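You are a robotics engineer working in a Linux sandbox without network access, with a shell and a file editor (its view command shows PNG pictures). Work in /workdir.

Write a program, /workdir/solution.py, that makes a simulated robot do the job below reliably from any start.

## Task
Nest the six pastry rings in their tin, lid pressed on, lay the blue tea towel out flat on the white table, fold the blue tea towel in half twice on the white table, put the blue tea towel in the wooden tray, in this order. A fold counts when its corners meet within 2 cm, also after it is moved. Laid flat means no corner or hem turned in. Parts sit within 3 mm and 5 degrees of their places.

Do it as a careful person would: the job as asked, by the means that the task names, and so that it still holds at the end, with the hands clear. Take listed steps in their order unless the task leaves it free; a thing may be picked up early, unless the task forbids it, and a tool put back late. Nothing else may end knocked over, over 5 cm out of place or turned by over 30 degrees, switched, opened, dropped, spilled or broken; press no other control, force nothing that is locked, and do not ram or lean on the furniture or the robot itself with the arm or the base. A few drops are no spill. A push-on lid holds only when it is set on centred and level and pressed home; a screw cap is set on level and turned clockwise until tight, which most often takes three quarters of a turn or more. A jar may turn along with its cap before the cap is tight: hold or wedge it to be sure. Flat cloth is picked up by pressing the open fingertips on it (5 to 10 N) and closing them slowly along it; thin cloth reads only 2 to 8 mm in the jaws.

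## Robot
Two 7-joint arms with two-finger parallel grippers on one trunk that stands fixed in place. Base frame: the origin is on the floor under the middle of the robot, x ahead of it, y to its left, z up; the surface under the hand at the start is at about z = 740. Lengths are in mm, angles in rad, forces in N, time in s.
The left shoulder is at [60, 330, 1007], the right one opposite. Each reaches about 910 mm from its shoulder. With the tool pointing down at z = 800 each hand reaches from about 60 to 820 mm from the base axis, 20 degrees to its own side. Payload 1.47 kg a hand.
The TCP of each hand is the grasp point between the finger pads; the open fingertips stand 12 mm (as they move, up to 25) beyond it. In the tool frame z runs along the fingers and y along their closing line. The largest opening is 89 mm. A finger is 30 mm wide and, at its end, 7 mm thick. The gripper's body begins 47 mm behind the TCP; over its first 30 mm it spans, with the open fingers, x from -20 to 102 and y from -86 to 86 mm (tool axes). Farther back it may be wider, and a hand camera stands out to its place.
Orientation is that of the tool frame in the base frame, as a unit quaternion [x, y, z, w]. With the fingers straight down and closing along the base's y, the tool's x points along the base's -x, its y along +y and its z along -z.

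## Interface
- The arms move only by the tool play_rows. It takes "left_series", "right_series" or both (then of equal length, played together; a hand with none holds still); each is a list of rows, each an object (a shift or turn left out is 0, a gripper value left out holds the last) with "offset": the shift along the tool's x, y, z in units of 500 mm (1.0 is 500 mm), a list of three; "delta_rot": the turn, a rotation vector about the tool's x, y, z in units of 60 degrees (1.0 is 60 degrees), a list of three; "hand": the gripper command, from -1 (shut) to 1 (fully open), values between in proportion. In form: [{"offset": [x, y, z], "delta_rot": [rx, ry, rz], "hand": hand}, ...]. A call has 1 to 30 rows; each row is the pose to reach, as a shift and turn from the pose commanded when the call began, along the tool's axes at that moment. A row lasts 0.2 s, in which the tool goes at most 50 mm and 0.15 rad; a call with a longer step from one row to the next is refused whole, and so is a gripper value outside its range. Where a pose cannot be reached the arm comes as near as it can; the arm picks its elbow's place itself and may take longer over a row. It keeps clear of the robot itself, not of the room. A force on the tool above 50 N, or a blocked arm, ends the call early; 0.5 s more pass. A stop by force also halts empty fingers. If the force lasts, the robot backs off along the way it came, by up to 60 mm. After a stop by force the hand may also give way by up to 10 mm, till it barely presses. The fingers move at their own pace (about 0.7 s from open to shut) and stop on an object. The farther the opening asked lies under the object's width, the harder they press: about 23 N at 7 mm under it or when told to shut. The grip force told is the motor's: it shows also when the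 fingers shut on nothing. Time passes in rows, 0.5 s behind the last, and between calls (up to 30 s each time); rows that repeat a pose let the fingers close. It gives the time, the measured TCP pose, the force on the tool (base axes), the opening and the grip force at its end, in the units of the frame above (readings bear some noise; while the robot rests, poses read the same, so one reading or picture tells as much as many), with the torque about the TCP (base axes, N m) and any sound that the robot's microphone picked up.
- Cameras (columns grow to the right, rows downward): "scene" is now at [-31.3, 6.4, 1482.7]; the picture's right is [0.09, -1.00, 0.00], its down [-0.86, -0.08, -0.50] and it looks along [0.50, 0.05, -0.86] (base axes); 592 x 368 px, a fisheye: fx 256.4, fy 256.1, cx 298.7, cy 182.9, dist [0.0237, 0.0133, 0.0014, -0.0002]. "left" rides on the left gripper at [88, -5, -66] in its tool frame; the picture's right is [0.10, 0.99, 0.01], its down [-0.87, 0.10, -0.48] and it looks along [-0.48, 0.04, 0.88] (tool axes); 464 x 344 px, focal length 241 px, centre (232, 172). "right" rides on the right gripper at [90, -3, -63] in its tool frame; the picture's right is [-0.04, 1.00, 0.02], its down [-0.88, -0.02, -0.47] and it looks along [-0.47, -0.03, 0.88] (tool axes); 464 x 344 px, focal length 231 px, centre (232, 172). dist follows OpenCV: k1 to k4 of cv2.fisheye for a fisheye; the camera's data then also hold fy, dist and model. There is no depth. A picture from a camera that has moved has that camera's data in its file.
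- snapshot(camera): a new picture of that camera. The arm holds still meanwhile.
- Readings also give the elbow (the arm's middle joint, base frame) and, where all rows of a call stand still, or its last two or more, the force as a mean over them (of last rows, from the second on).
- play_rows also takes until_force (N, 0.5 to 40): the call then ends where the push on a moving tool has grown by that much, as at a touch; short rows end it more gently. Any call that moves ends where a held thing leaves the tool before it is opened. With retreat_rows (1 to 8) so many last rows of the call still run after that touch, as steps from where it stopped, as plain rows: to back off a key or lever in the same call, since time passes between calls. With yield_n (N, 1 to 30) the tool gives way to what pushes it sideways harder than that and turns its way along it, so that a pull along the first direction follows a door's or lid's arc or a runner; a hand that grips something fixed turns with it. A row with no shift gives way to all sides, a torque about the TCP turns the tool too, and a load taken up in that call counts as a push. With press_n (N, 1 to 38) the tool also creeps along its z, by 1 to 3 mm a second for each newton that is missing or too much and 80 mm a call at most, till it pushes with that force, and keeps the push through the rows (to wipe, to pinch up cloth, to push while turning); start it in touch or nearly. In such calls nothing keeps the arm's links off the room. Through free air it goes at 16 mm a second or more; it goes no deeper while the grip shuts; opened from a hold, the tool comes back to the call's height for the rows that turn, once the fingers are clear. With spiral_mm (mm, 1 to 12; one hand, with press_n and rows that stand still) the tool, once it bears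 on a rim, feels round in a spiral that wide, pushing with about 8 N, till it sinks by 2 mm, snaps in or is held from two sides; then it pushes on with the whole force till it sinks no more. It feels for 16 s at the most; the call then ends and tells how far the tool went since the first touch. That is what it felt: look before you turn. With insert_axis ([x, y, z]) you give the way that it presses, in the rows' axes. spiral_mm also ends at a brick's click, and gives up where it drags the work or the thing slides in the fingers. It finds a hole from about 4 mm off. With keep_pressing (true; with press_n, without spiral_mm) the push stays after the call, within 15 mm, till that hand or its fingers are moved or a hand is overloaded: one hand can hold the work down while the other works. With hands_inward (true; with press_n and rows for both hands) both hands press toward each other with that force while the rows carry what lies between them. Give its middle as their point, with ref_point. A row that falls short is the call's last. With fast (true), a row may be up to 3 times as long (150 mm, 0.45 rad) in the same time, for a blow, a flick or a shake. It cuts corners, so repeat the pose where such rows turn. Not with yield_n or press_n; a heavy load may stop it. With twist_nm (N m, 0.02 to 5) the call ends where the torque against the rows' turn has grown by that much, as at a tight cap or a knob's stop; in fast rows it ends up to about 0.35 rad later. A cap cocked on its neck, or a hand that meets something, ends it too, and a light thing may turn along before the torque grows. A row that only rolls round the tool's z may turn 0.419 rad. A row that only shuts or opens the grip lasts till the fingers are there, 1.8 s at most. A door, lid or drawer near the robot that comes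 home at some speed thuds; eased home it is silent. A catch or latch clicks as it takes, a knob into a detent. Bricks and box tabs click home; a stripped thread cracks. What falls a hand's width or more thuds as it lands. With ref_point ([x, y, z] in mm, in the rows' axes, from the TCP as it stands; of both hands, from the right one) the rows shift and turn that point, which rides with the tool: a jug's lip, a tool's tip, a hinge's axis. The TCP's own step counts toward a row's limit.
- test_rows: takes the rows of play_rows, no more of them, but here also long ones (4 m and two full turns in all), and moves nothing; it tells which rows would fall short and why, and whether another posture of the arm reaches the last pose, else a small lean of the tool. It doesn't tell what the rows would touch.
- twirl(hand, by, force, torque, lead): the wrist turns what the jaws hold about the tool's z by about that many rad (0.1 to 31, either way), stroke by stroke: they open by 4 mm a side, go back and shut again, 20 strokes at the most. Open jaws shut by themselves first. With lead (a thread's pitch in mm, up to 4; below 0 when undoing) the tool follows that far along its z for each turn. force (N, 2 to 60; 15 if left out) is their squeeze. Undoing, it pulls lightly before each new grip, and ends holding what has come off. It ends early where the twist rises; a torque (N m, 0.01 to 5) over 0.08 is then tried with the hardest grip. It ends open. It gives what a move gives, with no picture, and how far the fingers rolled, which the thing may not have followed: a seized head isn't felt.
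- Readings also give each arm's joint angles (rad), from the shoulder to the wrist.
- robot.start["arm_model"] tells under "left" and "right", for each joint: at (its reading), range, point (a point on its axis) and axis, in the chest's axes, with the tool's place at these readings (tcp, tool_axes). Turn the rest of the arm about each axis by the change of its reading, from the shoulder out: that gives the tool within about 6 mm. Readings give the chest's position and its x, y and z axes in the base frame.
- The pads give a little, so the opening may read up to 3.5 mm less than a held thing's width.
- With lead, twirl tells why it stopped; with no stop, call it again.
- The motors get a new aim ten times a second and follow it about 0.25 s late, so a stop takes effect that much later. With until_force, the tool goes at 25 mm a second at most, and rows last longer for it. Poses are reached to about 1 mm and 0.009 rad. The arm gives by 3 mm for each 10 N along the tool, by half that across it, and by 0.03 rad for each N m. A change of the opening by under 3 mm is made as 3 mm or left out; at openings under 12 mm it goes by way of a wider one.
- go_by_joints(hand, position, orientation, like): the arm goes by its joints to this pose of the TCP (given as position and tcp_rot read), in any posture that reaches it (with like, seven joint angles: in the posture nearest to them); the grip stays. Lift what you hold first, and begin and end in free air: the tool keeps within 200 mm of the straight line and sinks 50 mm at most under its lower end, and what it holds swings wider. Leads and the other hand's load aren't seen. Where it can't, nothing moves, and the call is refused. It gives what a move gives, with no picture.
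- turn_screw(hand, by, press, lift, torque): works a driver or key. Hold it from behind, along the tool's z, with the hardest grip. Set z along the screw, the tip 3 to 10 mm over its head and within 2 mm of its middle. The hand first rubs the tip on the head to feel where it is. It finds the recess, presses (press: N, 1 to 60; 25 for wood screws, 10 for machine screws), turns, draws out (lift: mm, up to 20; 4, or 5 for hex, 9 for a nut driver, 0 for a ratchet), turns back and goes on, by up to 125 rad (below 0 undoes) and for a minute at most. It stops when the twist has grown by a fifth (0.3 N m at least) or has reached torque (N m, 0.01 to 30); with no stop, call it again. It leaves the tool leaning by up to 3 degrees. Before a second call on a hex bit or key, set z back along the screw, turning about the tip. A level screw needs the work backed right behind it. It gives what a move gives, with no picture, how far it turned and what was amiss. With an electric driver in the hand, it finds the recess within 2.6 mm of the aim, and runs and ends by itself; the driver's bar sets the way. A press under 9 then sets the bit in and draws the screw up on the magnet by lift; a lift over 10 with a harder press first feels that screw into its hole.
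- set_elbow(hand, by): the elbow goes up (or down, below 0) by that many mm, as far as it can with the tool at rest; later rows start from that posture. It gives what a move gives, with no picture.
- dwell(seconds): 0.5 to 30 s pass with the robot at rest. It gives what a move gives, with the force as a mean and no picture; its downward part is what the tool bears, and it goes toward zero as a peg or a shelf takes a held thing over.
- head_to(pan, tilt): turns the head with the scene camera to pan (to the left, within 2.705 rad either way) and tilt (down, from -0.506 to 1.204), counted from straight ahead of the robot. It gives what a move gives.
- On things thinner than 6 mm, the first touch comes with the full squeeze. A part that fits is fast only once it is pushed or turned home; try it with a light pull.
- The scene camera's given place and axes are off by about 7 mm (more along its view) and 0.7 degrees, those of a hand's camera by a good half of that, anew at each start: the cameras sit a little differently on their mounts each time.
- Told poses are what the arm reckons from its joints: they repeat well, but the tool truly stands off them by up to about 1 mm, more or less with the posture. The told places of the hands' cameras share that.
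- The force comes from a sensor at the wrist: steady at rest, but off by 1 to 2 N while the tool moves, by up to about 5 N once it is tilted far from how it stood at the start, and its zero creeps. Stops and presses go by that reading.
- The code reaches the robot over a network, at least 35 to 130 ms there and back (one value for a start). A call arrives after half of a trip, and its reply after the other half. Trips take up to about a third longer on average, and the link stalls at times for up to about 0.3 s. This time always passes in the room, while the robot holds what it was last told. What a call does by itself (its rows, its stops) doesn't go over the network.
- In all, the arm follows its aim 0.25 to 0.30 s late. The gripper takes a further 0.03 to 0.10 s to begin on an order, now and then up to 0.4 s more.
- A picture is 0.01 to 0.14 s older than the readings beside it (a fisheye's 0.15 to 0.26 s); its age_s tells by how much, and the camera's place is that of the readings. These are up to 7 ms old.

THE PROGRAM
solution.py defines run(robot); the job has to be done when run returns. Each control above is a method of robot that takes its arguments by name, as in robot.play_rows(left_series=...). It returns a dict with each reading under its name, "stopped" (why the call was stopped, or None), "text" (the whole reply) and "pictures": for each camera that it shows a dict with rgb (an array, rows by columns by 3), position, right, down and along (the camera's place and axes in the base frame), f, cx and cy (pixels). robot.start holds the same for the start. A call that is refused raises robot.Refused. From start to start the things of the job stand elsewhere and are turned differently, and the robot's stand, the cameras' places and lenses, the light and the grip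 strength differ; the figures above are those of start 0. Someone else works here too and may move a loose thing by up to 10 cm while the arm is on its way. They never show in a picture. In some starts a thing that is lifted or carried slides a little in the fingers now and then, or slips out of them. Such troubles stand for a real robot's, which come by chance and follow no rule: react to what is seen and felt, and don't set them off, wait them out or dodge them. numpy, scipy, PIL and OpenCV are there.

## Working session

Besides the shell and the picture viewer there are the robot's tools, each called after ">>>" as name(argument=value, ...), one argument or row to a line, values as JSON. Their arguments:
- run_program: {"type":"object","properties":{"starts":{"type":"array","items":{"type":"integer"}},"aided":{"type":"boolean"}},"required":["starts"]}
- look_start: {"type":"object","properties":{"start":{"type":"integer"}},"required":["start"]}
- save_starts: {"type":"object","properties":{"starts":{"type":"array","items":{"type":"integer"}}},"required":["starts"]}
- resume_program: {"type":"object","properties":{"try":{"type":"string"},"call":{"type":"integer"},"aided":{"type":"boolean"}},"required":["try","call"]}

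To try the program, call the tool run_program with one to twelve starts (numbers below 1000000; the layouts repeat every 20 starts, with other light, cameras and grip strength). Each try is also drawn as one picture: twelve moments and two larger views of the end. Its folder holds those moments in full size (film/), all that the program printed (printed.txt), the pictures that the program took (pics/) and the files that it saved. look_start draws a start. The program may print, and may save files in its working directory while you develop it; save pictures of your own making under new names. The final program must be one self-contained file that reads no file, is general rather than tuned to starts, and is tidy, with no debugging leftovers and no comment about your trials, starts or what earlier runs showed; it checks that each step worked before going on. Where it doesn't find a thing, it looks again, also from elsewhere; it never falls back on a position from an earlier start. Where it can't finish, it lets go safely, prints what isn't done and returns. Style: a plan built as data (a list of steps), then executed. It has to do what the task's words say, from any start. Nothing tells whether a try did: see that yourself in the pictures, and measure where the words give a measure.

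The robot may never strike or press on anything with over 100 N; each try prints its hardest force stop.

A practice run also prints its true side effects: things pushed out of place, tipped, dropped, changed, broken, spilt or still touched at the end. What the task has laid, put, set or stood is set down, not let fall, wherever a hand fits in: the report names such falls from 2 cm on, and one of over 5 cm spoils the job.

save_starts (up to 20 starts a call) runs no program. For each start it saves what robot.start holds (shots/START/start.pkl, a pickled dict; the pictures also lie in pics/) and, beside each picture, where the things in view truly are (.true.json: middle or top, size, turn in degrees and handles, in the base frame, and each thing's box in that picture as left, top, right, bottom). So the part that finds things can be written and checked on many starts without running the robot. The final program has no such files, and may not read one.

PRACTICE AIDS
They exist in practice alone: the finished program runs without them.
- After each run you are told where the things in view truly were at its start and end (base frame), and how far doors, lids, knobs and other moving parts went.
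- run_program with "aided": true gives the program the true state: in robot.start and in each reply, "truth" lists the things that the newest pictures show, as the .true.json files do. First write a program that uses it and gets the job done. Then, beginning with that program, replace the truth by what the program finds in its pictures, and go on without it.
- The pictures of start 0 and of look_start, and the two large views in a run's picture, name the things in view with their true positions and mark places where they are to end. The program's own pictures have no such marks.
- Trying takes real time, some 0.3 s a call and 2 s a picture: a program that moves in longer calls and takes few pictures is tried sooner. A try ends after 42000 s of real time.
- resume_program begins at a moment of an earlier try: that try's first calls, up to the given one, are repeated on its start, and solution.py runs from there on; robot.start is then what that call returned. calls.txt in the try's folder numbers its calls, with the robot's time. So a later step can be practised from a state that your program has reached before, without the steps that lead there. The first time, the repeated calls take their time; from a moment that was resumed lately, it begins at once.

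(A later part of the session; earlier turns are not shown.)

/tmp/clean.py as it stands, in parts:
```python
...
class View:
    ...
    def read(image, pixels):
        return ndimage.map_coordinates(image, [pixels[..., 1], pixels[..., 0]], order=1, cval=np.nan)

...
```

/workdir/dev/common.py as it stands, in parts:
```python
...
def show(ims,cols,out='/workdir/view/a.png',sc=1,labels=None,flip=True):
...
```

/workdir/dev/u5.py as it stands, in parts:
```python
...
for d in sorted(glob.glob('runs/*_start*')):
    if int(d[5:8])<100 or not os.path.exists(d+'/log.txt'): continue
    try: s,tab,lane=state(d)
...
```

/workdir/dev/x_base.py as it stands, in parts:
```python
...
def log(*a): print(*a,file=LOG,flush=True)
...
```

```bash
cd /workdir && grep -n -B4 -A3 "passed its limit" runs/1[0-4]*/log.txt | cut -c1-260 | sed 's/runs\///; s/\/log.txt//' | head -70; python - <<'E'
L=[l.split() for l in open('/workdir/runs/139_start224/calls.txt')]
L=[l for l in L if l[0].isdigit()]
t=0; out=[]
for l in L:
    out.append('%s%s%.1f'%(l[0]+':' if int(l[0])%10==0 else '',{'play_rows':'','snapshot':'S','set_elbow':'E','go_by_joints':'G'}.get(l[3],l[3]),float(l[1])-t)); t=float(l[1])
print(' '.join(out))
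E
```

```text
102_start123-595-  #363 snap 96 left
102_start123-596-  #364 snap 97 right
102_start123-597-< lying_end (.) -> Frame([394.6, -227.6] 1.0) TOWEL [[531, -209, 902], [405, -230, 750], [396, -224, 753], [530, -218, 896]] open 0.27
102_start123-598-  #365 play 11  t=626 real 27.7    ('l', [427.4, -12.9, 821.1], [-0.1, 0.1, -0.6], 2.8) ('r', [443.3, -220.7, 822.0], [0.2, 0.3, -1.3], 2.5)
102_start123:599:  #366 play 5  t=627 real 15.6 ol passed its limit at 85 N (the readings are from after the stop); th   ('l', [402.7, -6.6, 779.5], [0.6, 0.5, 1.7], 2.8) ('r', [423.8, -220.9, 795.6], [0.0, 0.7, -1.5], 2.5)
102_start123:600:STUCK stopped in row 5 (left hand): the force on the tool passed its limit at 85 N (the readings are from after the stop); the commanded pose is now the measured one
102_start123-601-  #367 play 1  t=629 real 10.5    ('l', [401.9, -6.7, 777.4], [0.6, -0.2, 2.1], 50.7) ('r', [424.4, -220.8, 796.2], [-0.6, 0.0, -1.2], 50.1)
102_start123-602-  #368 play 24  t=634 real 8.7    ('l', [248.8, 478.1, 1079.5], [0.2, -0.1, -0.1], 88.8) ('r', [251.4, -480.3, 1081.1], [-0.2, -0.4, -0.1], 88.8)
102_start123-603-  #369 go_b 0 {'hand': 'left', 'position': [248.8, 478.1, 1079.5]} t=637 real 2.9    ('l', [248.5, 478.2, 1079.3], [-0.1, -0.3, -0.3], 88.8)
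--
102_start126-556-  #347 play 6  t=667 real 3.6    ('l', [536.6, 21.8, 960.8], [-0.3, 0.3, 0.7], 88.9) ('r', [554.5, -246.9, 960.6], [-0.7, -0.5, 0.1], 88.9)
102_start126-557-  #348 snap 75 left
102_start126-558-  #349 snap 76 right
102_start126-559-  ! clearance 16 slack 59
102_start126:560:  #350 play 8  t=670 real 3.0 ol passed its limit at 50 N (the readings are from after the stop); th   ('l', [579.5, -64.4, 794.2], [-1.1, -1.2, 0.3], 39.9) ('r', [551.7, -333.9, 790.8], [-1.0, -0.5, 4.3], 40.2)
102_start126:561:STUCK stopped in row 8 (right hand): the force on the tool passed its limit at 50 N (the readings are from after the stop); the commanded pose is now the measured one
102_start126-562-  ! clearance 17 slack 52
102_start126-563-  #351 play 19  t=674 real 4.1    ('l', [246.6, 480.5, 1076.1], [-0.6, -0.5, 0.2], 88.9) ('r', [249.4, -479.0, 1080.1], [-0.1, -0.4, 0.9], 88.9)
102_start126-564-  #352 set_ 0 {'hand': 'right', 'by': 200} t=676 real 0.7  REACH ow: [-121.9, -292.1, 1238.8]
--
102_start129-600-< fit_sheet (array(804, 2), -0.08) -> Sheet([[254, -268], [721, -287], [746, 38], [272, 63]] blunt[5, 14, 3, 10] sides[466, 326, 474, 332] flaw14.2) TOWEL [[744, 37, 759], [716, -279, 748], [254, -269, 748], [275, 58, 748]] open 1
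102_start129-601-< sheet (., 0, 16) -> (Sheet([[254, -268], [721, -287], [746, 38], [272, 63]] blunt[5, 14, 3, 10] sides[466, 326, 474, 332] flaw14.2), (., .)) TOWEL [[744, 37, 759], [716, -279, 748], [254, -269, 748], [275, 58, 748]] open 1.0
102_start129-602-  #358 play 14  t=627 real 3.3    ('l', [710.4, 8.2, 797.7], [-0.2, -0.3, 0.8], 0.0) ('r', [290.4, -237.1, 793.6], [-0.2, -0.1, -0.4], 0.0)
102_start129-603-  #359 play 7  t=629 real 5.7    ('l', [730.6, 28.5, 780.7], [0.0, -0.1, -0.3], 0.0) ('r', [266.8, -257.7, 780.3], [-0.3, -0.4, -0.5], 0.0)
102_start129:604:  #360 play 12 {'press_n': 6} t=630 real 6.9 ol passed its limit at 56 N (the readings are from after the stop); th   ('l', [733.1, 28.2, 774.8], [-0.4, 0.3, 1.5], 0.0) ('r', [269.8, -256.6, 773.1], [-0.6, -0.4, 1.5], 0.0)
102_start129-605-  #361 play 3  t=631 real 3.9    ('l', [731.3, 29.2, 835.0], [-0.5, 0.0, 0.4], 0.0) ('r', [266.2, -258.3, 833.6], [-0.2, -0.2, -0.7], 0.0)
102_start129-606-< press (., {left:Tip([746.4, 38.5] to-139 a1.57), right:Tip([254.7, -268.5] to42 a1.57)}) -> None (0.00, 0.00)
102_start129-607-  #362 play 20  t=636 real 4.5    ('l', [304.3, 27.1, 789.6], [0.0, 0.4, -0.1], 0.0) ('r', [689.7, -252.3, 796.6], [0.0, -0.4, 0.0], 0.0)
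--
106_start66-2-STATE 1 {'z': 731.2413601349979, 'table': ([320.0, 0.0], 0.05672320068981571), 'tray': ([568.5531144466331, -442.7324746676538], 0.12199655442984404), 'tin': [574.6708840245993, 147.0400299379201], 'mount': {'left': [1.13355082380959
106_start66-3-  #2 play 23  t=839 real 4.9    ('l', [252.1, 480.2, 1082.1], [0.3, -0.6, -0.8], 88.4)
106_start66-4-  #3 go_b 0 {'hand': 'left', 'position': [252.1, 480.2, 1082.1]} t=841 real 2.2    ('l', [252.2, 480.4, 1082.0], [0.4, -0.1, -0.6], 88.4)
106_start66-5-  #4 play 23  t=847 real 4.3    ('r', [307.4, -103.2, 773.7], [0.0, -0.5, 0.5], 88.4)
106_start66:6:  #5 play 14 {'until_force': 5} t=850 real 3.0 ol passed its limit at 50 N (the readings are from after the stop); th   ('r', [306.6, -103.8, 715.0], [-0.1, -0.2, 0.4], 88.4)
106_start66:7:GAP 0.6 0 3 -51.279345864872994 stopped in row 14 (right hand): the force on the tool passed its limit at 50 N (the readings are from after the stop); the commanded pose is now the measured one [0.04, -0.01, -0.04]
106_start66-8-  #6 play 2  t=851 real 1.0    ('r', [307.5, -102.9, 786.3], [0.2, -0.1, 0.3], 88.4)
106_start66-9-  #7 play 3  t=852 real 1.1    ('r', [305.3, -102.7, 774.2], [-0.1, 0.1, 0.4], 88.4)
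106_start66-10-  #8 play 14 {'until_force': 5} t=856 real 3.0 l changed by as much as was asked; the commanded pose now lies on the    ('r', [305.5, -103.7, 714.8], [0.2, -0.2, 0.4], 88.4)
--
106_start66-18-  #14 play 14 {'until_force': 5} t=868 real 2.8 l changed by as much as was asked; the commanded pose now lies on the    ('r', [299.3, -104.1, 714.4], [-2.0, -1.2, 4.9], 88.4)
106_start66-19-GAP 0.6 0 12 -51.87934586487302 stopped in row 14 (right hand): the force on the tool changed by as much as was asked; the commanded pose now lies on the row's line, as far along as the tool got [-0.18, -0.12, -0.14]
106_start66-20-  #15 play 2  t=868 real 1.0    ('r', [297.8, -103.5, 786.0], [0.0, -0.1, -0.1], 88.4)
106_start66-21-  #16 play 4  t=870 real 1.2    ('r', [307.8, -108.3, 778.5], [0.0, -0.1, 0.4], 88.4)
106_start66:22:  #17 play 14 {'until_force': 5} t=873 real 2.5 ol passed its limit at 50 N (the readings are from after the stop); th   ('r', [307.0, -108.6, 724.4], [0.2, -0.4, 0.3], 88.4)
106_start66:23:GAP 0.75 0 3 -45.961083624596654 stopped in row 13 (right hand): the force on the tool passed its limit at 50 N (the readings are from after the stop); the commanded pose is now the measured one [0.04, 0.03, 0.0]
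106_start66-24-  #18 play 2  t=874 real 0.8    ('r', [307.6, -109.1, 790.0], [-0.2, -0.1, 0.1], 88.4)
106_start66-25-  #19 play 3  t=875 real 1.0    ('r', [305.2, -108.4, 777.9], [0.0, -0.4, 0.4], 88.4)
106_start66-26-  #20 play 14 {'until_force': 5} t=879 real 2.9 l changed by as much as was asked; the commanded pose now lies on the    ('r', [305.4, -108.8, 724.1], [-1.2, 0.0, 1.8], 88.4)
--
106_start66-50-  #38 play 14 {'until_force': 5} t=911 real 2.4 l changed by as much as was asked; the commanded pose now lies on the    ('r', [300.1, -115.1, 733.5], [-0.4, -0.4, 1.1], 88.4)
106_start66-51-GAP 0.9 0 12 -40.06427673186374 stopped in row 12 (right hand): the force on the tool changed by as much as was asked; the commanded pose now lies on the row's line, as far along as the tool got [-0.03, 0.0, -0.06]
106_start66-52-  #39 play 2  t=912 real 0.9    ('r', [299.1, -115.4, 793.3], [0.1, 0.0, -0.1], 88.4)
106_start66-53-  #40 play 5  t=914 real 1.4    ('r', [309.6, -103.3, 774.5], [0.0, -0.1, 0.1], 88.4)
106_start66:54:  #41 play 14 {'until_force': 5} t=917 real 2.7 ol passed its limit at 50 N (the readings are from after the stop); th   ('r', [301.3, -104.0, 719.1], [0.0, 0.3, 0.2], 88.4)
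106_start66:55:GAP 0.6 -0.15 3 -47.05245091663835 stopped in row 13 (right hand): the force on the tool passed its limit at 50 N (the readings are from after the stop); the commanded pose is now the measured one [0.02, 0.05, 0.0]
106_start66-56-  #42 play 2  t=918 real 1.0    ('r', [309.9, -102.6, 786.5], [0.2, 0.0, 0.1], 88.4)
106_start66-57-  #43 play 3  t=920 real 1.1    ('r', [307.1, -102.8, 774.0], [0.0, 0.0, 0.2], 88.4)
106_start66:58:  #44 play 14 {'until_force': 5} t=923 real 2.6 ol passed its limit at 50 N (the readings are from after the stop); th   ('r', [299.5, -103.7, 719.5], [0.1, -0.1, 0.3], 88.4)
106_start66:59:GAP 0.6 -0.15 6 -46.65245091663837 stopped in row 13 (right hand): the force on the tool passed its limit at 50 N (the readings are from after the stop); the commanded pose is now the measured one [0.02, 0.03, -0.01]
106_start66-60-  #45 play 2  t=924 real 0.9    ('r', [306.3, -102.7, 786.2], [0.1, -0.2, 0.3], 88.4)
106_start66-61-  #46 play 3  t=925 real 1.0    ('r', [303.3, -102.8, 773.8], [0.3, -0.3, 0.5], 88.4)
106_start66-62-  #47 play 14 {'until_force': 5} t=928 real 3.3 l changed by as much as was asked; the commanded pose now lies on the    ('r', [296.8, -102.8, 718.9], [-0.7, -0.5, 3.6], 88.4)
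--
106_start66-78-  #59 play 14 {'until_force': 5} t=950 real 2.7 l changed by as much as was asked; the commanded pose now lies on the    ('r', [298.2, -109.2, 727.8], [-0.1, 0.1, 0.3], 88.4)
106_start66-79-GAP 0.75 -0.15 9 -42.43853653192252 stopped in row 13 (right hand): the force on the tool changed by as much as was asked; the commanded pose now lies on the row's line, as far along as the tool got [0.02, 0.01, -0.02]
106_start66-80-  #60 play 2  t=952 real 1.0    ('r', [302.8, -108.8, 789.7], [0.1, 0.0, 0.2], 88.4)
106_start66-81-  #61 play 3  t=953 real 1.2    ('r', [300.8, -108.6, 777.8], [0.3, 0.0, 0.4], 88.4)
106_start66:82:  #62 play 14 {'until_force': 5} t=956 real 2.7 ol passed its limit at 50 N (the readings are from after the stop); th   ('r', [294.7, -109.9, 727.8], [0.2, 0.4, 0.3], 88.4)
106_start66:83:GAP 0.75 -0.15 12 -42.43853653192252 stopped in row 13 (right hand): the force on the tool passed its limit at 50 N (the readings are from after the stop); the commanded pose is now the measured one [-0.02, 0.02, 0.01]
106_start66-84-  #63 play 2  t=957 real 0.9    ('r', [299.6, -107.4, 790.4], [0.0, -0.2, 0.3], 88.4)
head_to1.1 3.9 G1.8 S0.1 S0.3 3.5 S0.1 2.5 S0.1 10:S0.4 1.2 S0.1 S0.1 1.8 S0.2 S0.1 2.4 S0.1 S0.1 20:2.4 S0.1 S0.1 1.8 S0.1 S0.1 2.4 S0.1 S0.1 8.8 30:E1.1 4.2 0.8 4.1 0.8 1.9 10.0 S0.1 1.7 S0.1 40:2.2 S0.1 1.6 1.6 1.0 1.2 2.4 S0.2 1.2 2.6 50:1.1 1.6 S0.1 2.4 S0.2 1.6 1.8 1.0 1.2 3.3 60:S0.1 1.2 2.8 1.0 1.5 S0.1 2.4 S0.1 1.8 1.6 70:1.0 1.2 2.4 S0.1 1.3 2.6 1.0 1.5 S0.1 3.1 80:2.7 S0.1 1.6 1.6 1.2 2.0 2.4 3.3 1.1 1.2 90:3.6 3.6 S0.1 1.8 1.6 1.2 1.2 3.7 S0.1 1.1 100:2.9 1.0 1.5 S0.1 1.9 S0.1 1.7 1.6 1.3 1.2 110:2.0 S0.1 1.2 2.9 1.0 1.5 S0.2 2.0 S0.2 1.6 120:1.6 1.0 1.2 2.9 S0.1 1.2 3.0 1.1 2.1 S0.1 130:3.9 S0.1 1.8 1.8 1.6 1.2 4.8 S0.1 1.0 2.1 140:2.3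 2.2 1.4 1.0 3.3 E1.1 S0.1 4.1 S0.1 2.6 150:S0.1 2.0 E1.1 3.8 1.0 6.7 2.3 0.9 S0.1 5.5 160:2.5 S0.2 2.6 S0.1 1.9 E1.6 3.9 0.8 3.8 3.8 170:5.4 S0.1 2.5 1.3 2.2 2.8 S0.2 3.3 S0.1 1.5 180:1.0 1.0 S0.1 2.1 3.8 1.0 3.2 2.5 1.2 1.1 190:1.1 1.2 1.1 1.2 S0.1 6.6 1.9 1.7 1.3 0.9 200:S0.1 6.7 2.6 1.2 2.0 6.3 S0.1 S0.1 2.9 3.1 210:1.1 1.8 S0.1 S0.1 3.2 3.6 0.9 4.0 1.6 0.9 220:6.8 2.1 1.3 1.3 2.6 S0.1 S0.1 4.0 2.6 1.8 230:3.0 S0.2 S0.1 4.7 3.2 2.9 1.4 4.6 2.5 3.1 240:1.2 2.4 G1.3 S0.1 S0.2 1.2 S0.1 S0.1 2.4 S0.1 250:2.2 S0.1 4.4 S0.1 2.2 S0.2 2.6 S0.1 1.6 S0.1 260:3.6 S0.2 1.5 S0.1 2.5 S0.1 S0.1 1.3 S0.1 S0.1 270:3.1 9.6 1.6 3.0 6.7 1.4 1.0 2.1 1.4 S0.1 280:S0.1 1.3 S0.1 S0.1 3.2 2.6 1.2 2.4 S0.1 S0.1 290:4.7 2.7 E1.0 2.2 1.9 2.4 2.4 3.3 2.2 1.5 300:1.8 3.6 1.0 7.4 1.0 6.4 2.2 S0.1 S0.1 1.6 310:S0.1 S0.0 2.9 2.5 1.2 1.2 1.7 2.4 2.4 2.9 320:1.2 1.3 S0.1 2.8 3.5 1.9 1.0 5.0 S0.2 S0.1 330:1.2 S0.1 S0.1 3.2 E1.0 3.7 4.2 1.1 3.8 S0.1 340:S0.1 3.5 E1.0 E1.4 S0.1 3.4 S0.1 4.4 1.6 1.3 350:7.4 0.8 1.8 1.1 4.0 S0.1 6.0 E1.1 1.3 1.6 360:1.1 1.5 2.4 3.2 2.5 0.9 1.6 2.4 3.3 2.2 370:0.8 4.1 6.0 1.7 1.0 1.5 1.2 3.5 3.2 2.8 380:1.3 1.2 S0.1 2.9 2.8 1.8 1.0 5.1 G1.8 E1.3 390:S0.1 4.3 S0.1 4.2 E0.9 S0.1 4.3 S0.1 4.5 1.6 400:1.2 7.4 1.6 1.8 1.2 4.0 S0.1 3.3 E1.0 E1.1 410:S0.2 3.4 S0.1 3.2 E0.9
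```

```bash
cd /workdir && python - <<'E'
import re
t=0; out=[]; on=False
for l in open('/workdir/runs/140_start224/log.txt'):
    if l.startswith('STEP press'): on=True
    m=re.match(r'  #(\d+) (\w+) (\d*) (\{.*?\})? ?t=',l)
    if on and l.startswith('< ') and l.split()[1] not in('fit_sheet','sheet','inspect'): out.append('<'+l.split()[1]+'>')
    m=re.match(r'  #(\d+) ',l)
    if m and on: out.append(int(m[1]))
L={int(l.split()[0]):l.split() for l in open('/workdir/runs/140_start224/calls.txt') if l.split()[0].isdigit()}
print(' '.join(o if isinstance(o,str) else {'play_rows':'','snapshot':'S','set_elbow':'E','go_by_joints':'G'}.get(L[o][3])+('%.1f'%(float(L[o][1])-float(L[o-1][1])) if L[o][3]=='play_rows' else '') for o in out))
E
```

```text
3.1 S 1.7 1.6 1.0 1.3 <pick> 4.0 S <fetch> 1.0 1.9 <lower_into_tin> 2.3 2.2 1.6 1.0 3.3 E S 4.1 S 2.4 S 1.9 E 3.8 0.8 <scoop> <take_tip> 0.8 1.2 1.2 1.8 S 1.9 E 3.8 1.3 <scoop> <take_tip> 0.9 1.2 1.1 2.8 S 1.9 E 3.8 1.4 <scoop> <take_tip> <take_any_tip> 6.8 2.2 0.8 S 5.3 1.9 S 4.2 S 2.1 E 3.8 0.8 <scoop> <take_tip> <take_lowest_corner> 3.3 3.9 0.9 <stretch> 4.8 S <open_tips> 1.7 1.3 2.1 <lay_down> <lay_loose_corners> 5.7 S <open_tips> 4.1 S 2.0 3.9 0.9 <scoop> <take_tip> <take_next_corner> <take_short_edge> 4.3 2.5 1.0 1.1 1.1 1.0 1.1 1.1 <stretch> S <hanging_width> 6.9 1.8 2.6 <stretch> S <hanging_width> <untwist> 6.7 2.4 1.3 1.3 <trail> <open_out> 6.3 S S 2.5 3.2 1.0 <slide> 1.7 S S <end_corners> 3.1 3.4 1.0 <scoop> 4.1 2.0 0.9 <stretch> <hang> 6.8 2.1 1.3 1.3 <lay_flat> S S 2.7 S S 3.3 2.6 1.2 <slide> <draw_back> 2.2 S S 3.9 2.5 2.8 2.0 <press> 5.2 2.4 3.7 1.2 <press> 2.4 G S S <square_up> 1.2 S S 2.6 S 1.6 S <examine> 3.8 S 1.6 S <examine> 2.6 S 1.7 S <examine> 3.6 S 1.5 S <examine> <uncurl> 2.2 S S <check_flat> 1.2 S S 3.0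 9.8 1.0 <gather> 2.4 6.8 1.4 1.2 2.2 <fold> 1.6 S S 1.2 S S 2.2 2.9 1.0 <slide> 1.7 S S <slide_to_edge> 4.7 1.9 E 2.1 1.5 1.4 2.5 3.2 2.3 <clasp> 1.2 1.7 3.6 0.8 <scoop> 6.9 0.8 7.1 3.0 S S <lying_end> 1.3 S S <lying_end> 2.9 2.5 1.2 1.0 1.7 2.4 2.5 2.8 1.2 <press> 1.2 S 2.9 3.0 2.2 1.0 <arch> <settle> <fold_again> 5.2 S S 1.3 S S 3.2 E 3.6 E 4.5 1.0 <slide> 3.8 S S <slide_to_edge> 3.5 G E S 3.5 S <find_tray> 4.5 1.6 1.2 6.6 0.9 1.0 1.1 4.1 S <slide_tray> 6.2 E E 1.4 1.8 1.3 1.4 2.4 3.2 2.3 <clasp> 0.9 1.8 1.4 1.4 2.5 3.3 2.4 <clasp> 0.8 4.1 6.0 1.7 1.0 1.2 1.2 2.8 2.5 2.8 1.2 <press> 1.3 S 2.9 3.4 1.7 1.0 <arch> <settle> <put_away> 5.1 G G S 4.2 S <find_tray> <check_put_away> 4.0 S 4.4 S <find_tray> 4.4 1.6 1.2 6.7 0.8 1.2 1.1 4.0 S <slide_tray> 3.2 E S 3.4 S <find_tray> <check_put_away> <check_tray_home> 3.1 E
```

```bash
cd /workdir && cat > solution.py <<'E'
def run(robot):
    print(robot.start.get("stopped"), robot.start["text"][:300])
E
```

```text
(no output)
```

>>> resume_program(
  try="139_start224",
  call=141,
)

```text
start 224: the program ran to its end; ended at 214 s after 0 calls; force stops 0; side effects: ring lid is still touched; picture: runs/141_start224/film.png
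truly, at the start (base frame, mm): smallest pastry ring middle [433.0, 131.0, 747.0], turned 57.0 degrees; very small pastry ring middle [453.0, 231.0, 747.0], turned -110.0 degrees; small pastry ring middle [384.0, -211.0, 747.0], turned -138.0 degrees; medium pastry ring middle [517.0, 230.0, 747.0], turned -77.0 degrees; large pastry ring middle [420.0, 67.0, 747.0], turned 156.0 degrees; largest pastry ring middle [406.0, 329.0, 747.0], turned -69.0 degrees; tin lid middle [409.0, -110.0, 746.0], turned -90.0 degrees; blue tea towel middle [626.0, -13.0, 757.0], its own corners [[722.0, 89.0, 749.0], [734.0, 17.0, 733.0], [530.0, -90.0, 733.0], [664.0, -1.0, 776.0]], 18% lying open; white table top [688.0, 357.0, 732.0], turned -90.0 degrees; linen tray top [621.0, -318.0, 738.0], turned -83.0 degrees; ring tin middle [588.0, 267.0, 751.0], turned -73.0 degrees; green t-shirt middle [579.0, 538.0, 761.0], its own corners (two of the hem, then the upper outer ends) [[630.0, 480.0, 734.0], [542.0, 517.0, 734.0], [643.0, 597.0, 734.0], [626.0, 554.0, 769.0]], the middle of its top edge [616.0, 563.0, 762.0], 22% lying open; wooden tray middle [621.0, -318.0, 747.0], turned -83.0 degrees
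truly, at the end (base frame, mm): smallest pastry ring middle [592.0, 266.0, 751.0], turned 59.0 degrees; very small pastry ring middle [591.0, 266.0, 751.0], turned -112.0 degrees; medium pastry ring middle [592.0, 268.0, 751.0], turned -32.0 degrees; large pastry ring middle [592.0, 267.0, 751.0], turned 154.0 degrees; largest pastry ring middle [592.0, 267.0, 751.0], turned -68.0 degrees; tin lid middle [592.0, 267.0, 776.0], turned -90.0 degrees; blue tea towel middle [626.0, -13.0, 757.0], its own corners [[722.0, 89.0, 749.0], [734.0, 17.0, 733.0], [530.0, -90.0, 733.0], [664.0, -1.0, 776.0]], 18% lying open; white table top [688.0, 357.0, 732.0], turned -90.0 degrees; linen tray top [621.0, -318.0, 738.0], turned -83.0 degrees; ring tin middle [591.0, 267.0, 751.0], turned -73.0 degrees; green t-shirt middle [579.0, 538.0, 761.0], its own corners (two of the hem, then the upper outer ends) [[630.0, 480.0, 734.0], [542.0, 517.0, 734.0], [643.0, 597.0, 734.0], [626.0, 554.0, 769.0]], the middle of its top edge [616.0, 563.0, 762.0], 22% lying open
None time: 214.4
left_position: [591.3, 265.5, 797.3]
left_tcp_rot: [0.707, -0.707, 0.002, -0.002]
left_contact_force: [-7.5, -0.2, 22.0]
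left_mean force: [-6.75, -0.06, 19.84]
left_wrist_torque: [-0.02, 0.21, 0.01]
left_gripper_width: 21.6
left_grasp_force: 16.7
left_joint angles: [-2.192, -0.689, 2.215
```

```bash
cd /workdir && cat src/*.py > solution.py && cp solution.py /tmp/clean.py && python dev/unused.py; python -m py_compile solution.py && cp solution.py dev/solution_142.py && cp -r src src_bak142
```

```text
unused local find_front_edge row
max line 135
2067 print(f"{step.name}: {trouble}")
2087 print("Not done:", "; ".join(step.name for step in plan[done:-1]))
2089 print("Done.")
```

>>> run_program(
  starts=[236,237,238,239,240,241,242,243,244,245,246,247],
)

```text
start 236: the program ran to its end; ended at 879 s after 463 calls; force stops 0; side effects: none; picture: runs/142_start236/film.png
truly, at the start (base frame, mm): smallest pastry ring middle [455.0, 109.0, 763.0], turned -87.0 degrees; very small pastry ring middle [464.0, -8.0, 763.0], turned -138.0 degrees; small pastry ring middle [333.0, -242.0, 763.0], turned -170.0 degrees; medium pastry ring middle [396.0, -155.0, 763.0], turned -101.0 degrees; large pastry ring middle [338.0, -90.0, 763.0], turned -56.0 degrees; largest pastry ring middle [348.0, -342.0, 763.0], turned 113.0 degrees; tin lid middle [333.0, 230.0, 762.0], turned 126.0 degrees; blue tea towel middle [582.0, -134.0, 774.0], its own corners [[672.0, -34.0, 750.0], [681.0, -128.0, 749.0], [477.0, -227.0, 749.0], [640.0, -70.0, 810.0]], 18% lying open; white table top [607.0, 246.0, 748.0], turned -86.0 degrees; linen tray top [562.0, -446.0, 754.0], turned -83.0 degrees; ring tin middle [511.0, 152.0, 767.0], turned -35.0 degrees; wooden tray middle [562.0, -446.0, 763.0], turned -83.0 degrees; green t-shirt middle [486.0, 418.0, 776.0], its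 own corners (two of the hem, then the upper outer ends) [[541.0, 364.0, 750.0], [451.0, 395.0, 749.0], [545.0, 481.0, 749.0], [532.0, 438.0, 784.0]], the middle of its top edge [521.0, 445.0, 777.0], 22% lying open
truly, at the end (base frame, mm): tin lid middle [512.0, 153.0, 792.0], turned 126.0 degrees; blue tea towel middle [559.0, -437.0, 758.0], its own corners [[441.0, -387.0, 765.0], [445.0, -381.0, 755.0], [443.0, -380.0, 757.0], [445.0, -380.0, 762.0]], 25% lying open; white table top [607.0, 246.0, 748.0], turned -86.0 degrees; linen tray top [564.0, -441.0, 754.0], turned -83.0 degrees; green t-shirt middle [486.0, 418.0, 776.0], its own corners (two of the hem, then the upper outer ends) [[541.0, 364.0, 750.0], [451.0, 395.0, 749.0], [545.0, 481.0, 749.0], [532.0, 438.0, 784.0]], the middle of its top edge [521.0, 445.0, 777.0], 22% lying open
Done.

start 237: the program ran to its end; ended at 724 s after 421 calls; force stops 0; side effects: none; picture: runs/142_start237/film.png
truly, at the start (base frame, mm): smallest pastry ring middle [407.0, 177.0, 760.0], turned -85.0 degrees; very small pastry ring middle [351.0, 150.0, 760.0], turned 104.0 degrees; small pastry ring middle [354.0, 93.0, 760.0], turned -60.0 degrees; medium pastry ring middle [317.0, -96.0, 760.0], turned -15.0 degrees; large pastry ring middle [334.0, 4.0, 760.0], turned -107.0 degrees; largest pastry ring middle [328.0, -192.0, 760.0], turned -86.0 degrees; tin lid middle [403.0, 263.0, 759.0], turned 82.0 degrees; blue tea towel middle [578.0, -27.0, 767.0], its own corners [[684.0, 87.0, 769.0], [681.0, 0.0, 746.0], [485.0, -156.0, 746.0], [623.0, 24.0, 797.0]], 20% lying open; white table top [620.0, 351.0, 745.0], turned -90.0 degrees; linen tray top [520.0,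 -358.0, 751.0], turned -88.0 degrees; ring tin middle [511.0, 254.0, 764.0], turned -63.0 degrees; green t-shirt middle [511.0, 532.0, 773.0], its own corners (two of the hem, then the upper outer ends) [[563.0, 473.0, 747.0], [475.0, 511.0, 746.0], [575.0, 590.0, 746.0], [558.0, 548.0, 782.0]], the middle of its top edge [548.0, 556.0, 774.0], 22% lying open; wooden tray middle [520.0, -358.0, 760.0], turned -88.0 degrees
truly, at the end (base frame, mm): tin lid middle [512.0, 255.0, 789.0], turned 82.0 degrees; blue tea towel middle [515.0, -352.0, 755.0], its own corners [[401.0, -289.0, 762.0], [404.0, -289.0, 752.0], [411.0, -280.0, 753.0], [403.0, -287.0, 761.0]], 26% lying open; white table top [620.0, 351.0, 745.0], turned -90.0 degrees; linen tray top [522.0, -353.0, 751.0], turned -88.0 degrees; green t-shirt middle [511.0, 532.0, 773.0], its own corners (two of the hem, then the upper outer ends) [[563.0, 473.0, 747.0], [475.0, 511.0, 746.0], [575.0, 590.0, 746.0], [558.0, 548.0, 782.0]], the middle of its top edge [548.0, 556.0, 774.0], 22% lying open; wooden tray middle [522.0, -353.0, 760.0], turned -88.0 degrees
nest the small ring: a part was not in the grip
Done.

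start 238: the program ran to its end; ended at 708 s after 398 calls; force stops 0; side effects: none; picture: runs/142_start238/film.png
truly, at the start (base frame, mm): smallest pastry ring middle [310.0, -44.0, 750.0], turned -99.0 degrees; very small pastry ring middle [329.0, 131.0, 750.0], turned 17.0 degrees; small pastry ring middle [437.0, 147.0, 750.0], turned 47.0 degrees; medium pastry ring middle [330.0, -189.0, 750.0], turned 147.0 degrees; large pastry ring middle [439.0, 352.0, 750.0], turned 87.0 degrees; largest pastry ring middle [398.0, -156.0, 750.0], turned -87.0 degrees; tin lid middle [359.0, 225.0, 749.0], turned -43.0 degrees; blue tea towel middle [511.0, 3.0, 759.0], its own corners [[584.0, 110.0, 735.0], [604.0, 17.0, 736.0], [400.0, -78.0, 735.0], [583.0, 41.0, 768.0]], 18% lying open; white table top [577.0, 394.0, 735.0], turned -85.0 degrees; linen tray top [497.0, -326.0, 741.0], turned -84.0 degrees; ring tin middle [480.0, 278.0, 754.0], turned -102.0 degrees; green t-shirt middle [452.0, 563.0, 763.0], its own corners (two of the hem, then the upper outer ends) [[508.0, 510.0, 736.0], [417.0, 539.0, 736.0], [510.0, 628.0, 736.0], [497.0, 584.0, 771.0]], the middle of its top edge [486.0, 591.0, 764.0], 22% lying open; wooden tray middle [497.0, -326.0, 750.0], turned -84.0 degrees
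truly, at the end (base frame, mm): tin lid middle [480.0, 278.0, 779.0], turned -43.0 degrees; blue tea towel middle [505.0, -320.0, 745.0], its own corners [[384.0, -267.0, 750.0], [389.0, -272.0, 741.0], [392.0, -263.0, 742.0], [388.0, -262.0, 748.0]], 26% lying open; white table top [577.0, 394.0, 735.0], turned -85.0 degrees; linen tray top [499.0, -320.0, 741.0], turned -84.0 degrees; green t-shirt middle [452.0, 563.0, 763.0], its own corners (two of the hem, then the upper outer ends) [[508.0, 510.0, 736.0], [417.0, 539.0, 736.0], [510.0, 628.0, 736.0], [497.0, 584.0, 771.0]], the middle of its top edge [486.0, 591.0, 764.0], 22% lying open; wooden tray middle [499.0, -320.0, 750.0], turned -84.0 degrees
Done.

start 239: the program ran to its end; ended at 734 s after 418 calls; force stops 0; side effects: none; picture: runs/142_start239/film.png
truly, at the start (base frame, mm): smallest pastry ring middle [445.0, 167.0, 757.0], turned -77.0 degrees; very small pastry ring middle [397.0, 118.0, 757.0], turned -77.0 degrees; small pastry ring middle [331.0, 95.0, 757.0], turned 8.0 degrees; medium pastry ring middle [474.0, 14.0, 757.0], turned -108.0 degrees; large pastry ring middle [579.0, -223.0, 757.0], turned 108.0 degrees; largest pastry ring middle [376.0, -129.0, 757.0], turned 160.0 degrees; tin lid middle [444.0, 252.0, 756.0], turned -68.0 degrees; blue tea towel middle [544.0, -111.0, 766.0], its own corners [[624.0, -8.0, 743.0], [639.0, -102.0, 743.0], [429.0, -186.0, 743.0], [619.0, -77.0, 775.0]], 18% lying open; white table top [632.0, 275.0, 742.0], turned -88.0 degrees; linen tray top [485.0, -420.0, 748.0], turned -92.0 degrees; ring tin middle [526.0, 174.0, 761.0], turned -73.0 degrees; green t-shirt middle [516.0, 452.0, 770.0], its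 own corners (two of the hem, then the upper outer ends) [[570.0, 396.0, 743.0], [480.0, 430.0, 743.0], [578.0, 513.0, 743.0], [563.0, 470.0, 778.0]], the middle of its top edge [552.0, 478.0, 771.0], 22% lying open; wooden tray middle [485.0, -420.0, 757.0], turned -92.0 degrees
truly, at the end (base frame, mm): tin lid middle [529.0, 175.0, 786.0], turned -68.0 degrees; blue tea towel middle [495.0, -414.0, 752.0], its own corners [[386.0, -344.0, 756.0], [388.0, -343.0, 749.0], [389.0, -341.0, 750.0], [388.0, -341.0, 754.0]], 25% lying open; white table top [632.0, 275.0, 742.0], turned -88.0 degrees; linen tray top [491.0, -416.0, 748.0], turned -91.0 degrees; green t-shirt middle [516.0, 452.0, 770.0], its own corners (two of the hem, then the upper outer ends) [[570.0, 396.0, 743.0], [480.0, 430.0, 743.0], [578.0, 513.0, 743.0], [563.0, 470.0, 778.0]], the middle of its top edge [552.0, 478.0, 771.0], 22% lying open; wooden tray middle [491.0, -416.0, 757.0], turned -91.0 degrees
Done.

start 240: the program ran to its end; ended at 810 s after 448 calls; force stops 0; side effects: none; picture: runs/142_start240/film.png
truly, at the start (base frame, mm): smallest pastry ring middle [458.0, 148.0, 751.0], turned -138.0 degrees; very small pastry ring middle [397.0, -103.0, 751.0], turned -126.0 degrees; small pastry ring middle [386.0, 46.0, 751.0], turned -3.0 degrees; medium pastry ring middle [412.0, 328.0, 751.0], turned 118.0 degrees; large pastry ring middle [631.0, 111.0, 751.0], turned 9.0 degrees; largest pastry ring middle [501.0, -196.0, 751.0], turned -89.0 degrees; tin lid middle [428.0, 243.0, 750.0], turned -159.0 degrees; blue tea towel middle [645.0, -49.0, 760.0], its own corners [[736.0, 48.0, 737.0], [753.0, -44.0, 737.0], [528.0, -127.0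, 737.0], [679.0, -44.0, 777.0]], 19% lying open; white table top [662.0, 359.0, 736.0], turned -84.0 degrees; linen tray top [658.0, -350.0, 742.0], turned -75.0 degrees; ring tin middle [581.0, 253.0, 755.0], turned -68.0 degrees; green t-shirt middle [535.0, 527.0, 765.0], its own corners (two of the hem, then the upper outer ends) [[592.0, 475.0, 738.0], [501.0, 503.0, 737.0], [592.0, 592.0, 737.0], [580.0, 548.0, 773.0]], the middle of its top edge [569.0, 556.0, 765.0], 22% lying open; wooden tray middle [658.0, -350.0, 751.0], turned -75.0 degrees
truly, at the end (base frame, mm): tin lid middle [583.0, 252.0, 780.0], turned -158.0 degrees; blue tea towel middle [658.0, -337.0, 746.0], its own corners [[533.0, -305.0, 752.0], [533.0, -296.0, 743.0], [532.0, -297.0, 746.0], [532.0, -298.0, 751.0]], 26% lying open; white table top [662.0, 359.0, 736.0], turned -84.0 degrees; linen tray top [661.0, -342.0, 742.0], turned -75.0 degrees; green t-shirt middle [535.0, 527.0, 765.0], its own corners (two of the hem, then the upper outer ends) [[592.0, 475.0, 738.0], [501.0, 503.0, 737.0], [592.0, 592.0, 737.0], [580.0, 548.0, 773.0]], the middle of its top edge [569.0, 556.0, 765.0], 22% lying open
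Done.

start 241: the program ran to its end; ended at 710 s after 407 calls; force stops 0; side effects: none; picture: runs/142_start241/film.png
truly, at the start (base frame, mm): smallest pastry ring middle [216.0, -105.0, 758.0], turned 157.0 degrees; very small pastry ring middle [342.0, 108.0, 758.0], turned 133.0 degrees; small pastry ring middle [484.0, 111.0, 758.0], turned -119.0 degrees; medium pastry ring middle [306.0, -34.0, 758.0], turned 166.0 degrees; large pastry ring middle [354.0, 206.0, 758.0], turned -99.0 degrees; largest pastry ring middle [328.0, -202.0, 758.0], turned -94.0 degrees; tin lid middle [383.0, 297.0, 757.0], turned -33.0 degrees; blue tea towel middle [469.0, -25.0, 768.0], its own corners [[562.0, 70.0, 745.0], [576.0, -19.0, 744.0], [366.0, -115.0, 744.0], [527.0, 20.0, 786.0]], 18% lying open; white table top [580.0, 320.0, 743.0], turned -94.0 degrees; linen tray top [425.0, -375.0, 749.0], turned -96.0 degrees; ring tin middle [486.0, 218.0, 762.0], turned -150.0 degrees; green t-shirt middle [484.0, 508.0, 772.0], its own corners (two of the hem, then the upper outer ends) [[531.0, 447.0, 745.0], [446.0, 490.0, 744.0], [551.0, 562.0, 744.0], [532.0, 521.0, 780.0]], the middle of its top edge [522.0, 530.0, 772.0], 22% lying open; wooden tray middle [425.0, -375.0, 758.0], turned -96.0 degrees
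truly, at the end (base frame, mm): tin lid middle [486.0, 219.0, 787.0], turned -33.0 degrees; blue tea towel middle [441.0, -380.0, 757.0], its own corners [[328.0, -296.0, 756.0], [453.0, -411.0, 750.0], [333.0, -292.0, 750.0], [329.0, -295.0, 754.0]], 25% lying open; white table top [580.0, 320.0, 743.0], turned -94.0 degrees; linen tray top [430.0, -372.0, 749.0], turned -96.0 degrees; green t-shirt middle [484.0, 508.0, 772.0], its own corners (two of the hem, then the upper outer ends) [[531.0, 447.0, 745.0], [446.0, 490.0, 744.0], [551.0, 562.0, 744.0], [532.0, 521.0, 780.0]], the middle of its top edge [522.0, 530.0, 772.0], 22% lying open; wooden tray middle [430.0, -372.0, 758.0], turned -96.0 degrees
slide the tray back to its place: the towel does not lie folded in the tray
Done.

start 242: the program ran to its end; ended at 760 s after 426 calls; force stops 0; side effects: none; picture: runs/142_start242/film.png
truly, at the start (base frame, mm): smallest pastry ring middle [448.0, 145.0, 747.0], turned 32.0 degrees; very small pastry ring middle [362.0, 80.0, 747.0], turned -54.0 degrees; small pastry ring middle [351.0, 17.0, 747.0], turned -42.0 degrees; medium pastry ring middle [334.0, -154.0, 747.0], turned 77.0 degrees; large pastry ring middle [360.0, -87.0, 747.0], turned 108.0 degrees; largest pastry ring middle [408.0, -224.0, 747.0], turned -96.0 degrees; tin lid middle [411.0, 302.0, 746.0], turned 25.0 degrees; blue tea towel middle [603.0, -53.0, 759.0], its own corners [[682.0, 31.0, 737.0], [683.0, -53.0, 746.0], [509.0, -133.0, 733.0], [683.0, -56.0, 745.0]], 16% lying open; white table top [669.0, 292.0, 732.0], turned -94.0 degrees; linen tray top [473.0, -400.0, 738.0], turned -89.0 degrees; ring tin middle [570.0, 202.0, 751.0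], turned -154.0 degrees; wooden tray middle [473.0, -400.0, 747.0], turned -89.0 degrees; green t-shirt middle [574.0, 480.0, 760.0], its own corners (two of the hem, then the upper outer ends) [[621.0, 418.0, 733.0], [536.0, 462.0, 733.0], [642.0, 534.0, 733.0], [622.0, 493.0, 768.0]], the middle of its top edge [612.0, 502.0, 761.0], 22% lying open
truly, at the end (base frame, mm): tin lid middle [571.0, 202.0, 776.0], turned 26.0 degrees; blue tea towel middle [474.0, -388.0, 741.0], its own corners [[357.0, -332.0, 746.0], [362.0, -325.0, 739.0], [364.0, -322.0, 739.0], [358.0, -329.0, 745.0]], 26% lying open; white table top [669.0, 292.0, 732.0], turned -94.0 degrees; linen tray top [476.0, -395.0, 738.0], turned -89.0 degrees; wooden tray middle [476.0, -395.0, 747.0], turned -89.0 degrees
nest the large ring: a part was not in the grip
Done.

start 243: the program ran to its end; ended at 774 s after 441 calls; force stops 0; side effects: none; picture: runs/142_start243/film.png
truly, at the start (base frame, mm): smallest pastry ring middle [644.0, 36.0, 763.0], turned -161.0 degrees; very small pastry ring middle [348.0, 234.0, 763.0], turned -179.0 degrees; small pastry ring middle [403.0, 197.0, 763.0], turned -147.0 degrees; medium pastry ring middle [417.0, -45.0, 763.0], turned 40.0 degrees; large pastry ring middle [375.0, -262.0, 763.0], turned 9.0 degrees; largest pastry ring middle [452.0, -274.0, 763.0], turned -81.0 degrees; tin lid middle [428.0, 104.0, 762.0], turned -98.0 degrees; blue tea towel middle [574.0, -76.0, 770.0], its own corners [[654.0, 28.0, 748.0], [672.0, -65.0, 761.0], [457.0, -170.0, 748.0], [617.0, -34.0, 793.0]], 20% lying open; white table top [621.0, 264.0, 748.0], turned -85.0 degrees; linen tray top [575.0, -458.0,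 754.0], turned -86.0 degrees; ring tin middle [527.0, 166.0, 767.0], turned -84.0 degrees; green t-shirt middle [497.0, 435.0, 776.0], its own corners (two of the hem, then the upper outer ends) [[553.0, 381.0, 749.0], [462.0, 411.0, 749.0], [555.0, 499.0, 749.0], [542.0, 455.0, 784.0]], the middle of its top edge [531.0, 463.0, 777.0], 22% lying open; wooden tray middle [575.0, -458.0, 763.0], turned -86.0 degrees
truly, at the end (base frame, mm): tin lid middle [529.0, 165.0, 792.0], turned -98.0 degrees; blue tea towel middle [574.0, -444.0, 759.0], its own corners [[459.0, -385.0, 766.0], [458.0, -391.0, 754.0], [459.0, -387.0, 755.0], [458.0, -386.0, 765.0]], 25% lying open; white table top [621.0, 264.0, 748.0], turned -85.0 degrees; linen tray top [578.0, -452.0, 754.0], turned -85.0 degrees; green t-shirt middle [497.0, 435.0, 776.0], its own corners (two of the hem, then the upper outer ends) [[553.0, 381.0, 749.0], [462.0, 411.0, 749.0], [555.0, 499.0, 749.0], [542.0, 455.0, 784.0]], the middle of its top edge [531.0, 463.0, 777.0], 22% lying open
Done.

start 244: the program ran to its end; ended at 723 s after 402 calls; force stops 0; side effects: none; picture: runs/142_start244/film.png
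truly, at the start (base frame, mm): smallest pastry ring middle [433.0, 131.0, 753.0], turned 57.0 degrees; very small pastry ring middle [453.0, 230.0, 753.0], turned -110.0 degrees; small pastry ring middle [384.0, -211.0, 753.0], turned -138.0 degrees; medium pastry ring middle [517.0, 229.0, 753.0], turned -77.0 degrees; large pastry ring middle [420.0, 67.0, 753.0], turned 156.0 degrees; largest pastry ring middle [407.0, 329.0, 753.0], turned -69.0 degrees; tin lid middle [409.0, -110.0, 752.0], turned -90.0 degrees; blue tea towel middle [626.0, -14.0, 763.0], its own corners [[722.0, 89.0, 755.0], [734.0, 17.0, 739.0], [530.0, -90.0, 739.0], [664.0, -2.0, 781.0]], 18% lying open; white table top [688.0, 357.0, 738.0], turned -90.0 degrees; linen tray top [621.0, -318.0, 744.0], turned -83.0 degrees; ring tin middle [589.0, 266.0, 757.0], turned -73.0 degrees; wooden tray middle [621.0, -318.0, 753.0], turned -83.0 degrees; green t-shirt middle [579.0, 538.0, 766.0], its own corners (two of the hem, then the upper outer ends) [[631.0, 480.0, 740.0], [543.0, 517.0, 739.0], [643.0, 597.0, 739.0], [626.0, 554.0, 775.0]], the middle of its top edge [616.0, 563.0, 767.0], 22% lying open
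truly, at the end (base frame, mm): tin lid middle [593.0, 266.0, 782.0], turned -90.0 degrees; blue tea towel middle [626.0, -309.0, 748.0], its own corners [[512.0, -245.0, 752.0], [512.0, -253.0, 745.0], [515.0, -246.0, 748.0], [515.0, -245.0, 750.0]], 25% lying open; white table top [688.0, 357.0, 738.0], turned -90.0 degrees; linen tray top [628.0, -311.0, 744.0], turned -83.0 degrees
Done.

start 245: the program ran to its end; ended at 858 s after 454 calls; force stops 0; side effects: none; picture: runs/142_start245/film.png
truly, at the start (base frame, mm): smallest pastry ring middle [494.0, -46.0, 746.0], turned -124.0 degrees; very small pastry ring middle [404.0, -17.0, 746.0], turned 89.0 degrees; small pastry ring middle [413.0, -287.0, 746.0], turned -68.0 degrees; medium pastry ring middle [441.0, -185.0, 746.0], turned -72.0 degrees; large pastry ring middle [603.0, 31.0, 746.0], turned 87.0 degrees; largest pastry ring middle [478.0, -303.0, 746.0], turned -103.0 degrees; tin lid middle [455.0, 276.0, 745.0], turned -19.0 degrees; blue tea towel middle [604.0, -164.0, 755.0], its own corners [[694.0, -71.0, 732.0], [698.0, -166.0, 732.0], [481.0, -225.0, 732.0], [682.0, -138.0, 764.0]], 18% lying open; white table top [734.0, 210.0, 731.0], turned -94.0 degrees; linen tray top [579.0, -485.0, 737.0], turned -92.0 degrees; wooden tray middle [579.0, -485.0, 746.0], turned -92.0 degrees; ring tin middle [637.0, 119.0, 750.0], turned -105.0 degrees
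truly, at the end (base frame, mm): tin lid middle [640.0, 119.0, 775.0], turned -19.0 degrees; blue tea towel middle [592.0, -480.0, 741.0], its own corners [[478.0, -414.0, 746.0], [487.0, -409.0, 738.0], [487.0, -409.0, 740.0], [483.0, -410.0, 745.0]], 26% lying open; white table top [734.0, 210.0, 731.0], turned -94.0 degrees; linen tray top [588.0, -478.0, 737.0], turned -91.0 degrees
Done.

start 246: the simulator could not run this start; take another

start 247: the program ran to its end; ended at 1472 s after 777 calls; force stops 0; side effects: none; picture: runs/142_start247/film.png
truly, at the start (base frame, mm): smallest pastry ring middle [542.0, 335.0, 751.0], turned 7.0 degrees; very small pastry ring middle [401.0, 57.0, 751.0], turned 99.0 degrees; small pastry ring middle [461.0, 86.0, 751.0], turned -35.0 degrees; medium pastry ring middle [510.0, 115.0, 751.0], turned 61.0 degrees; large pastry ring middle [478.0, -6.0, 751.0], turned -131.0 degrees; largest pastry ring middle [453.0, 320.0, 751.0], turned -83.0 degrees; tin lid middle [454.0, -132.0, 750.0], turned 143.0 degrees; blue tea towel middle [638.0, -27.0, 760.0], its own corners [[717.0, 69.0, 737.0], [748.0, -14.0, 742.0], [527.0, -114.0, 737.0], [668.0, 11.0, 779.0]], 19% lying open; white table top [683.0, 363.0, 736.0], turned -86.0 degrees; linen tray top [563.0, -339.0, 742.0], turned -82.0 degrees; ring tin middle [591.0, 266.0, 755.0], turned -54.0 degrees; green t-shirt middle [561.0, 534.0, 764.0], its own corners (two of the hem, then the upper outer ends) [[616.0, 480.0, 738.0], [526.0, 511.0, 737.0], [620.0, 598.0, 737.0], [606.0, 554.0, 772.0]], the middle of its top edge [595.0, 562.0, 765.0], 22% lying open; wooden tray middle [563.0, -339.0, 751.0], turned -82.0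 degrees
truly, at the end (base frame, mm): tin lid middle [594.0, 266.0, 780.0], turned 143.0 degrees; blue tea towel middle [569.0, -330.0, 746.0], its own corners [[452.0, -278.0, 757.0], [456.0, -275.0, 743.0], [458.0, -271.0, 744.0], [452.0, -274.0, 752.0]], 26% lying open; white table top [683.0, 363.0, 736.0], turned -86.0 degrees; linen tray top [570.0, -333.0, 742.0], turned -81.0 degrees; green t-shirt middle [561.0, 534.0, 764.0], its own corners (two of the hem, then the upper outer ends) [[616.0, 480.0, 738.0], [526.0, 511.0, 737.0], [620.0, 598.0, 737.0], [606.0, 554.0, 772.0]], the middle of its top edge [595.0, 562.0, 765.0], 22% lying open
lay the towel out flat: the towel is not in the grip
lay the towel out flat: the towel does not lie flat
lay the towel out flat: the towel's tip did not come up
lay the towel out flat: the towel does not lie flat
lay the towel out flat: the towel does not lie flat
lay the towel out flat: the towel does not lie flat
lay the towel out flat: a corner of the towel is turned in
lay the towel out flat: a corner of the towel is turned in
Done.
```

```bash
cd /workdir && cat > dev/g142.py <<'E'
import numpy as np
from scipy.spatial.distance import pdist
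D={236:[[441,-387,765],[445,-381,755],[443,-380,757],[445,-380,762]],
237:[[401,-289,762],[404,-289,752],[411,-280,753],[403,-287,761]],
238:[[384,-267,750],[389,-272,741],[392,-263,742],[388,-262,748]],
239:[[386,-344,756],[388,-343,749],[389,-341,750],[388,-341,754]],
240:[[533,-305,752],[533,-296,743],[532,-297,746],[532,-298,751]],
241:[[328,-296,756],[453,-411,750],[333,-292,750],[329,-295,754]],
242:[[357,-332,746],[362,-325,739],[364,-322,739],[358,-329,745]],
243:[[459,-385,766],[458,-391,754],[459,-387,755],[458,-386,765]],
244:[[512,-245,752],[512,-253,745],[515,-246,748],[515,-245,750]],
245:[[478,-414,746],[487,-409,738],[487,-409,740],[483,-410,745]],
247:[[452,-278,757],[456,-275,743],[458,-271,744],[452,-274,752]]}
for k,c in D.items(): print(k,'%.1f'%pdist(np.array(c,float)).max(),end=' | ')
E
python dev/g142.py; ls runs/142_start241/pics | grep png | tail -22 | tr '\n' ' '; python - <<'E'
import glob
from PIL import Image
import numpy as np
fs=sorted(glob.glob('/workdir/runs/142_start241/pics/*.png'))[-20:]
exec(open('/workdir/dev/common.py').read())
show([np.array(Image.open(f).convert('RGB')) for f in fs[:16]],4,sc=0.9,labels=[f.split('/')[-1] for f in fs],flip=False)
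E
```

```text
236 12.3 | 237 16.2 | 238 12.2 | 239 7.3 | 240 12.7 | 241 170.0 | 242 14.1 | 243 13.5 | 244 10.6 | 245 13.0 | 247 15.9 | 348_right.png 354_left.png 355_right.png 357_left.png 358_right.png 366_left.png 367_right.png 369_left.png 370_right.png 374_scene.png 376_right.png 385_right.png 417_right.png 426_scene.png 428_right.png 430_scene.png 432_right.png 441_right.png 444_scene.png 446_right.png 449_scene.png 451_right.png 
```

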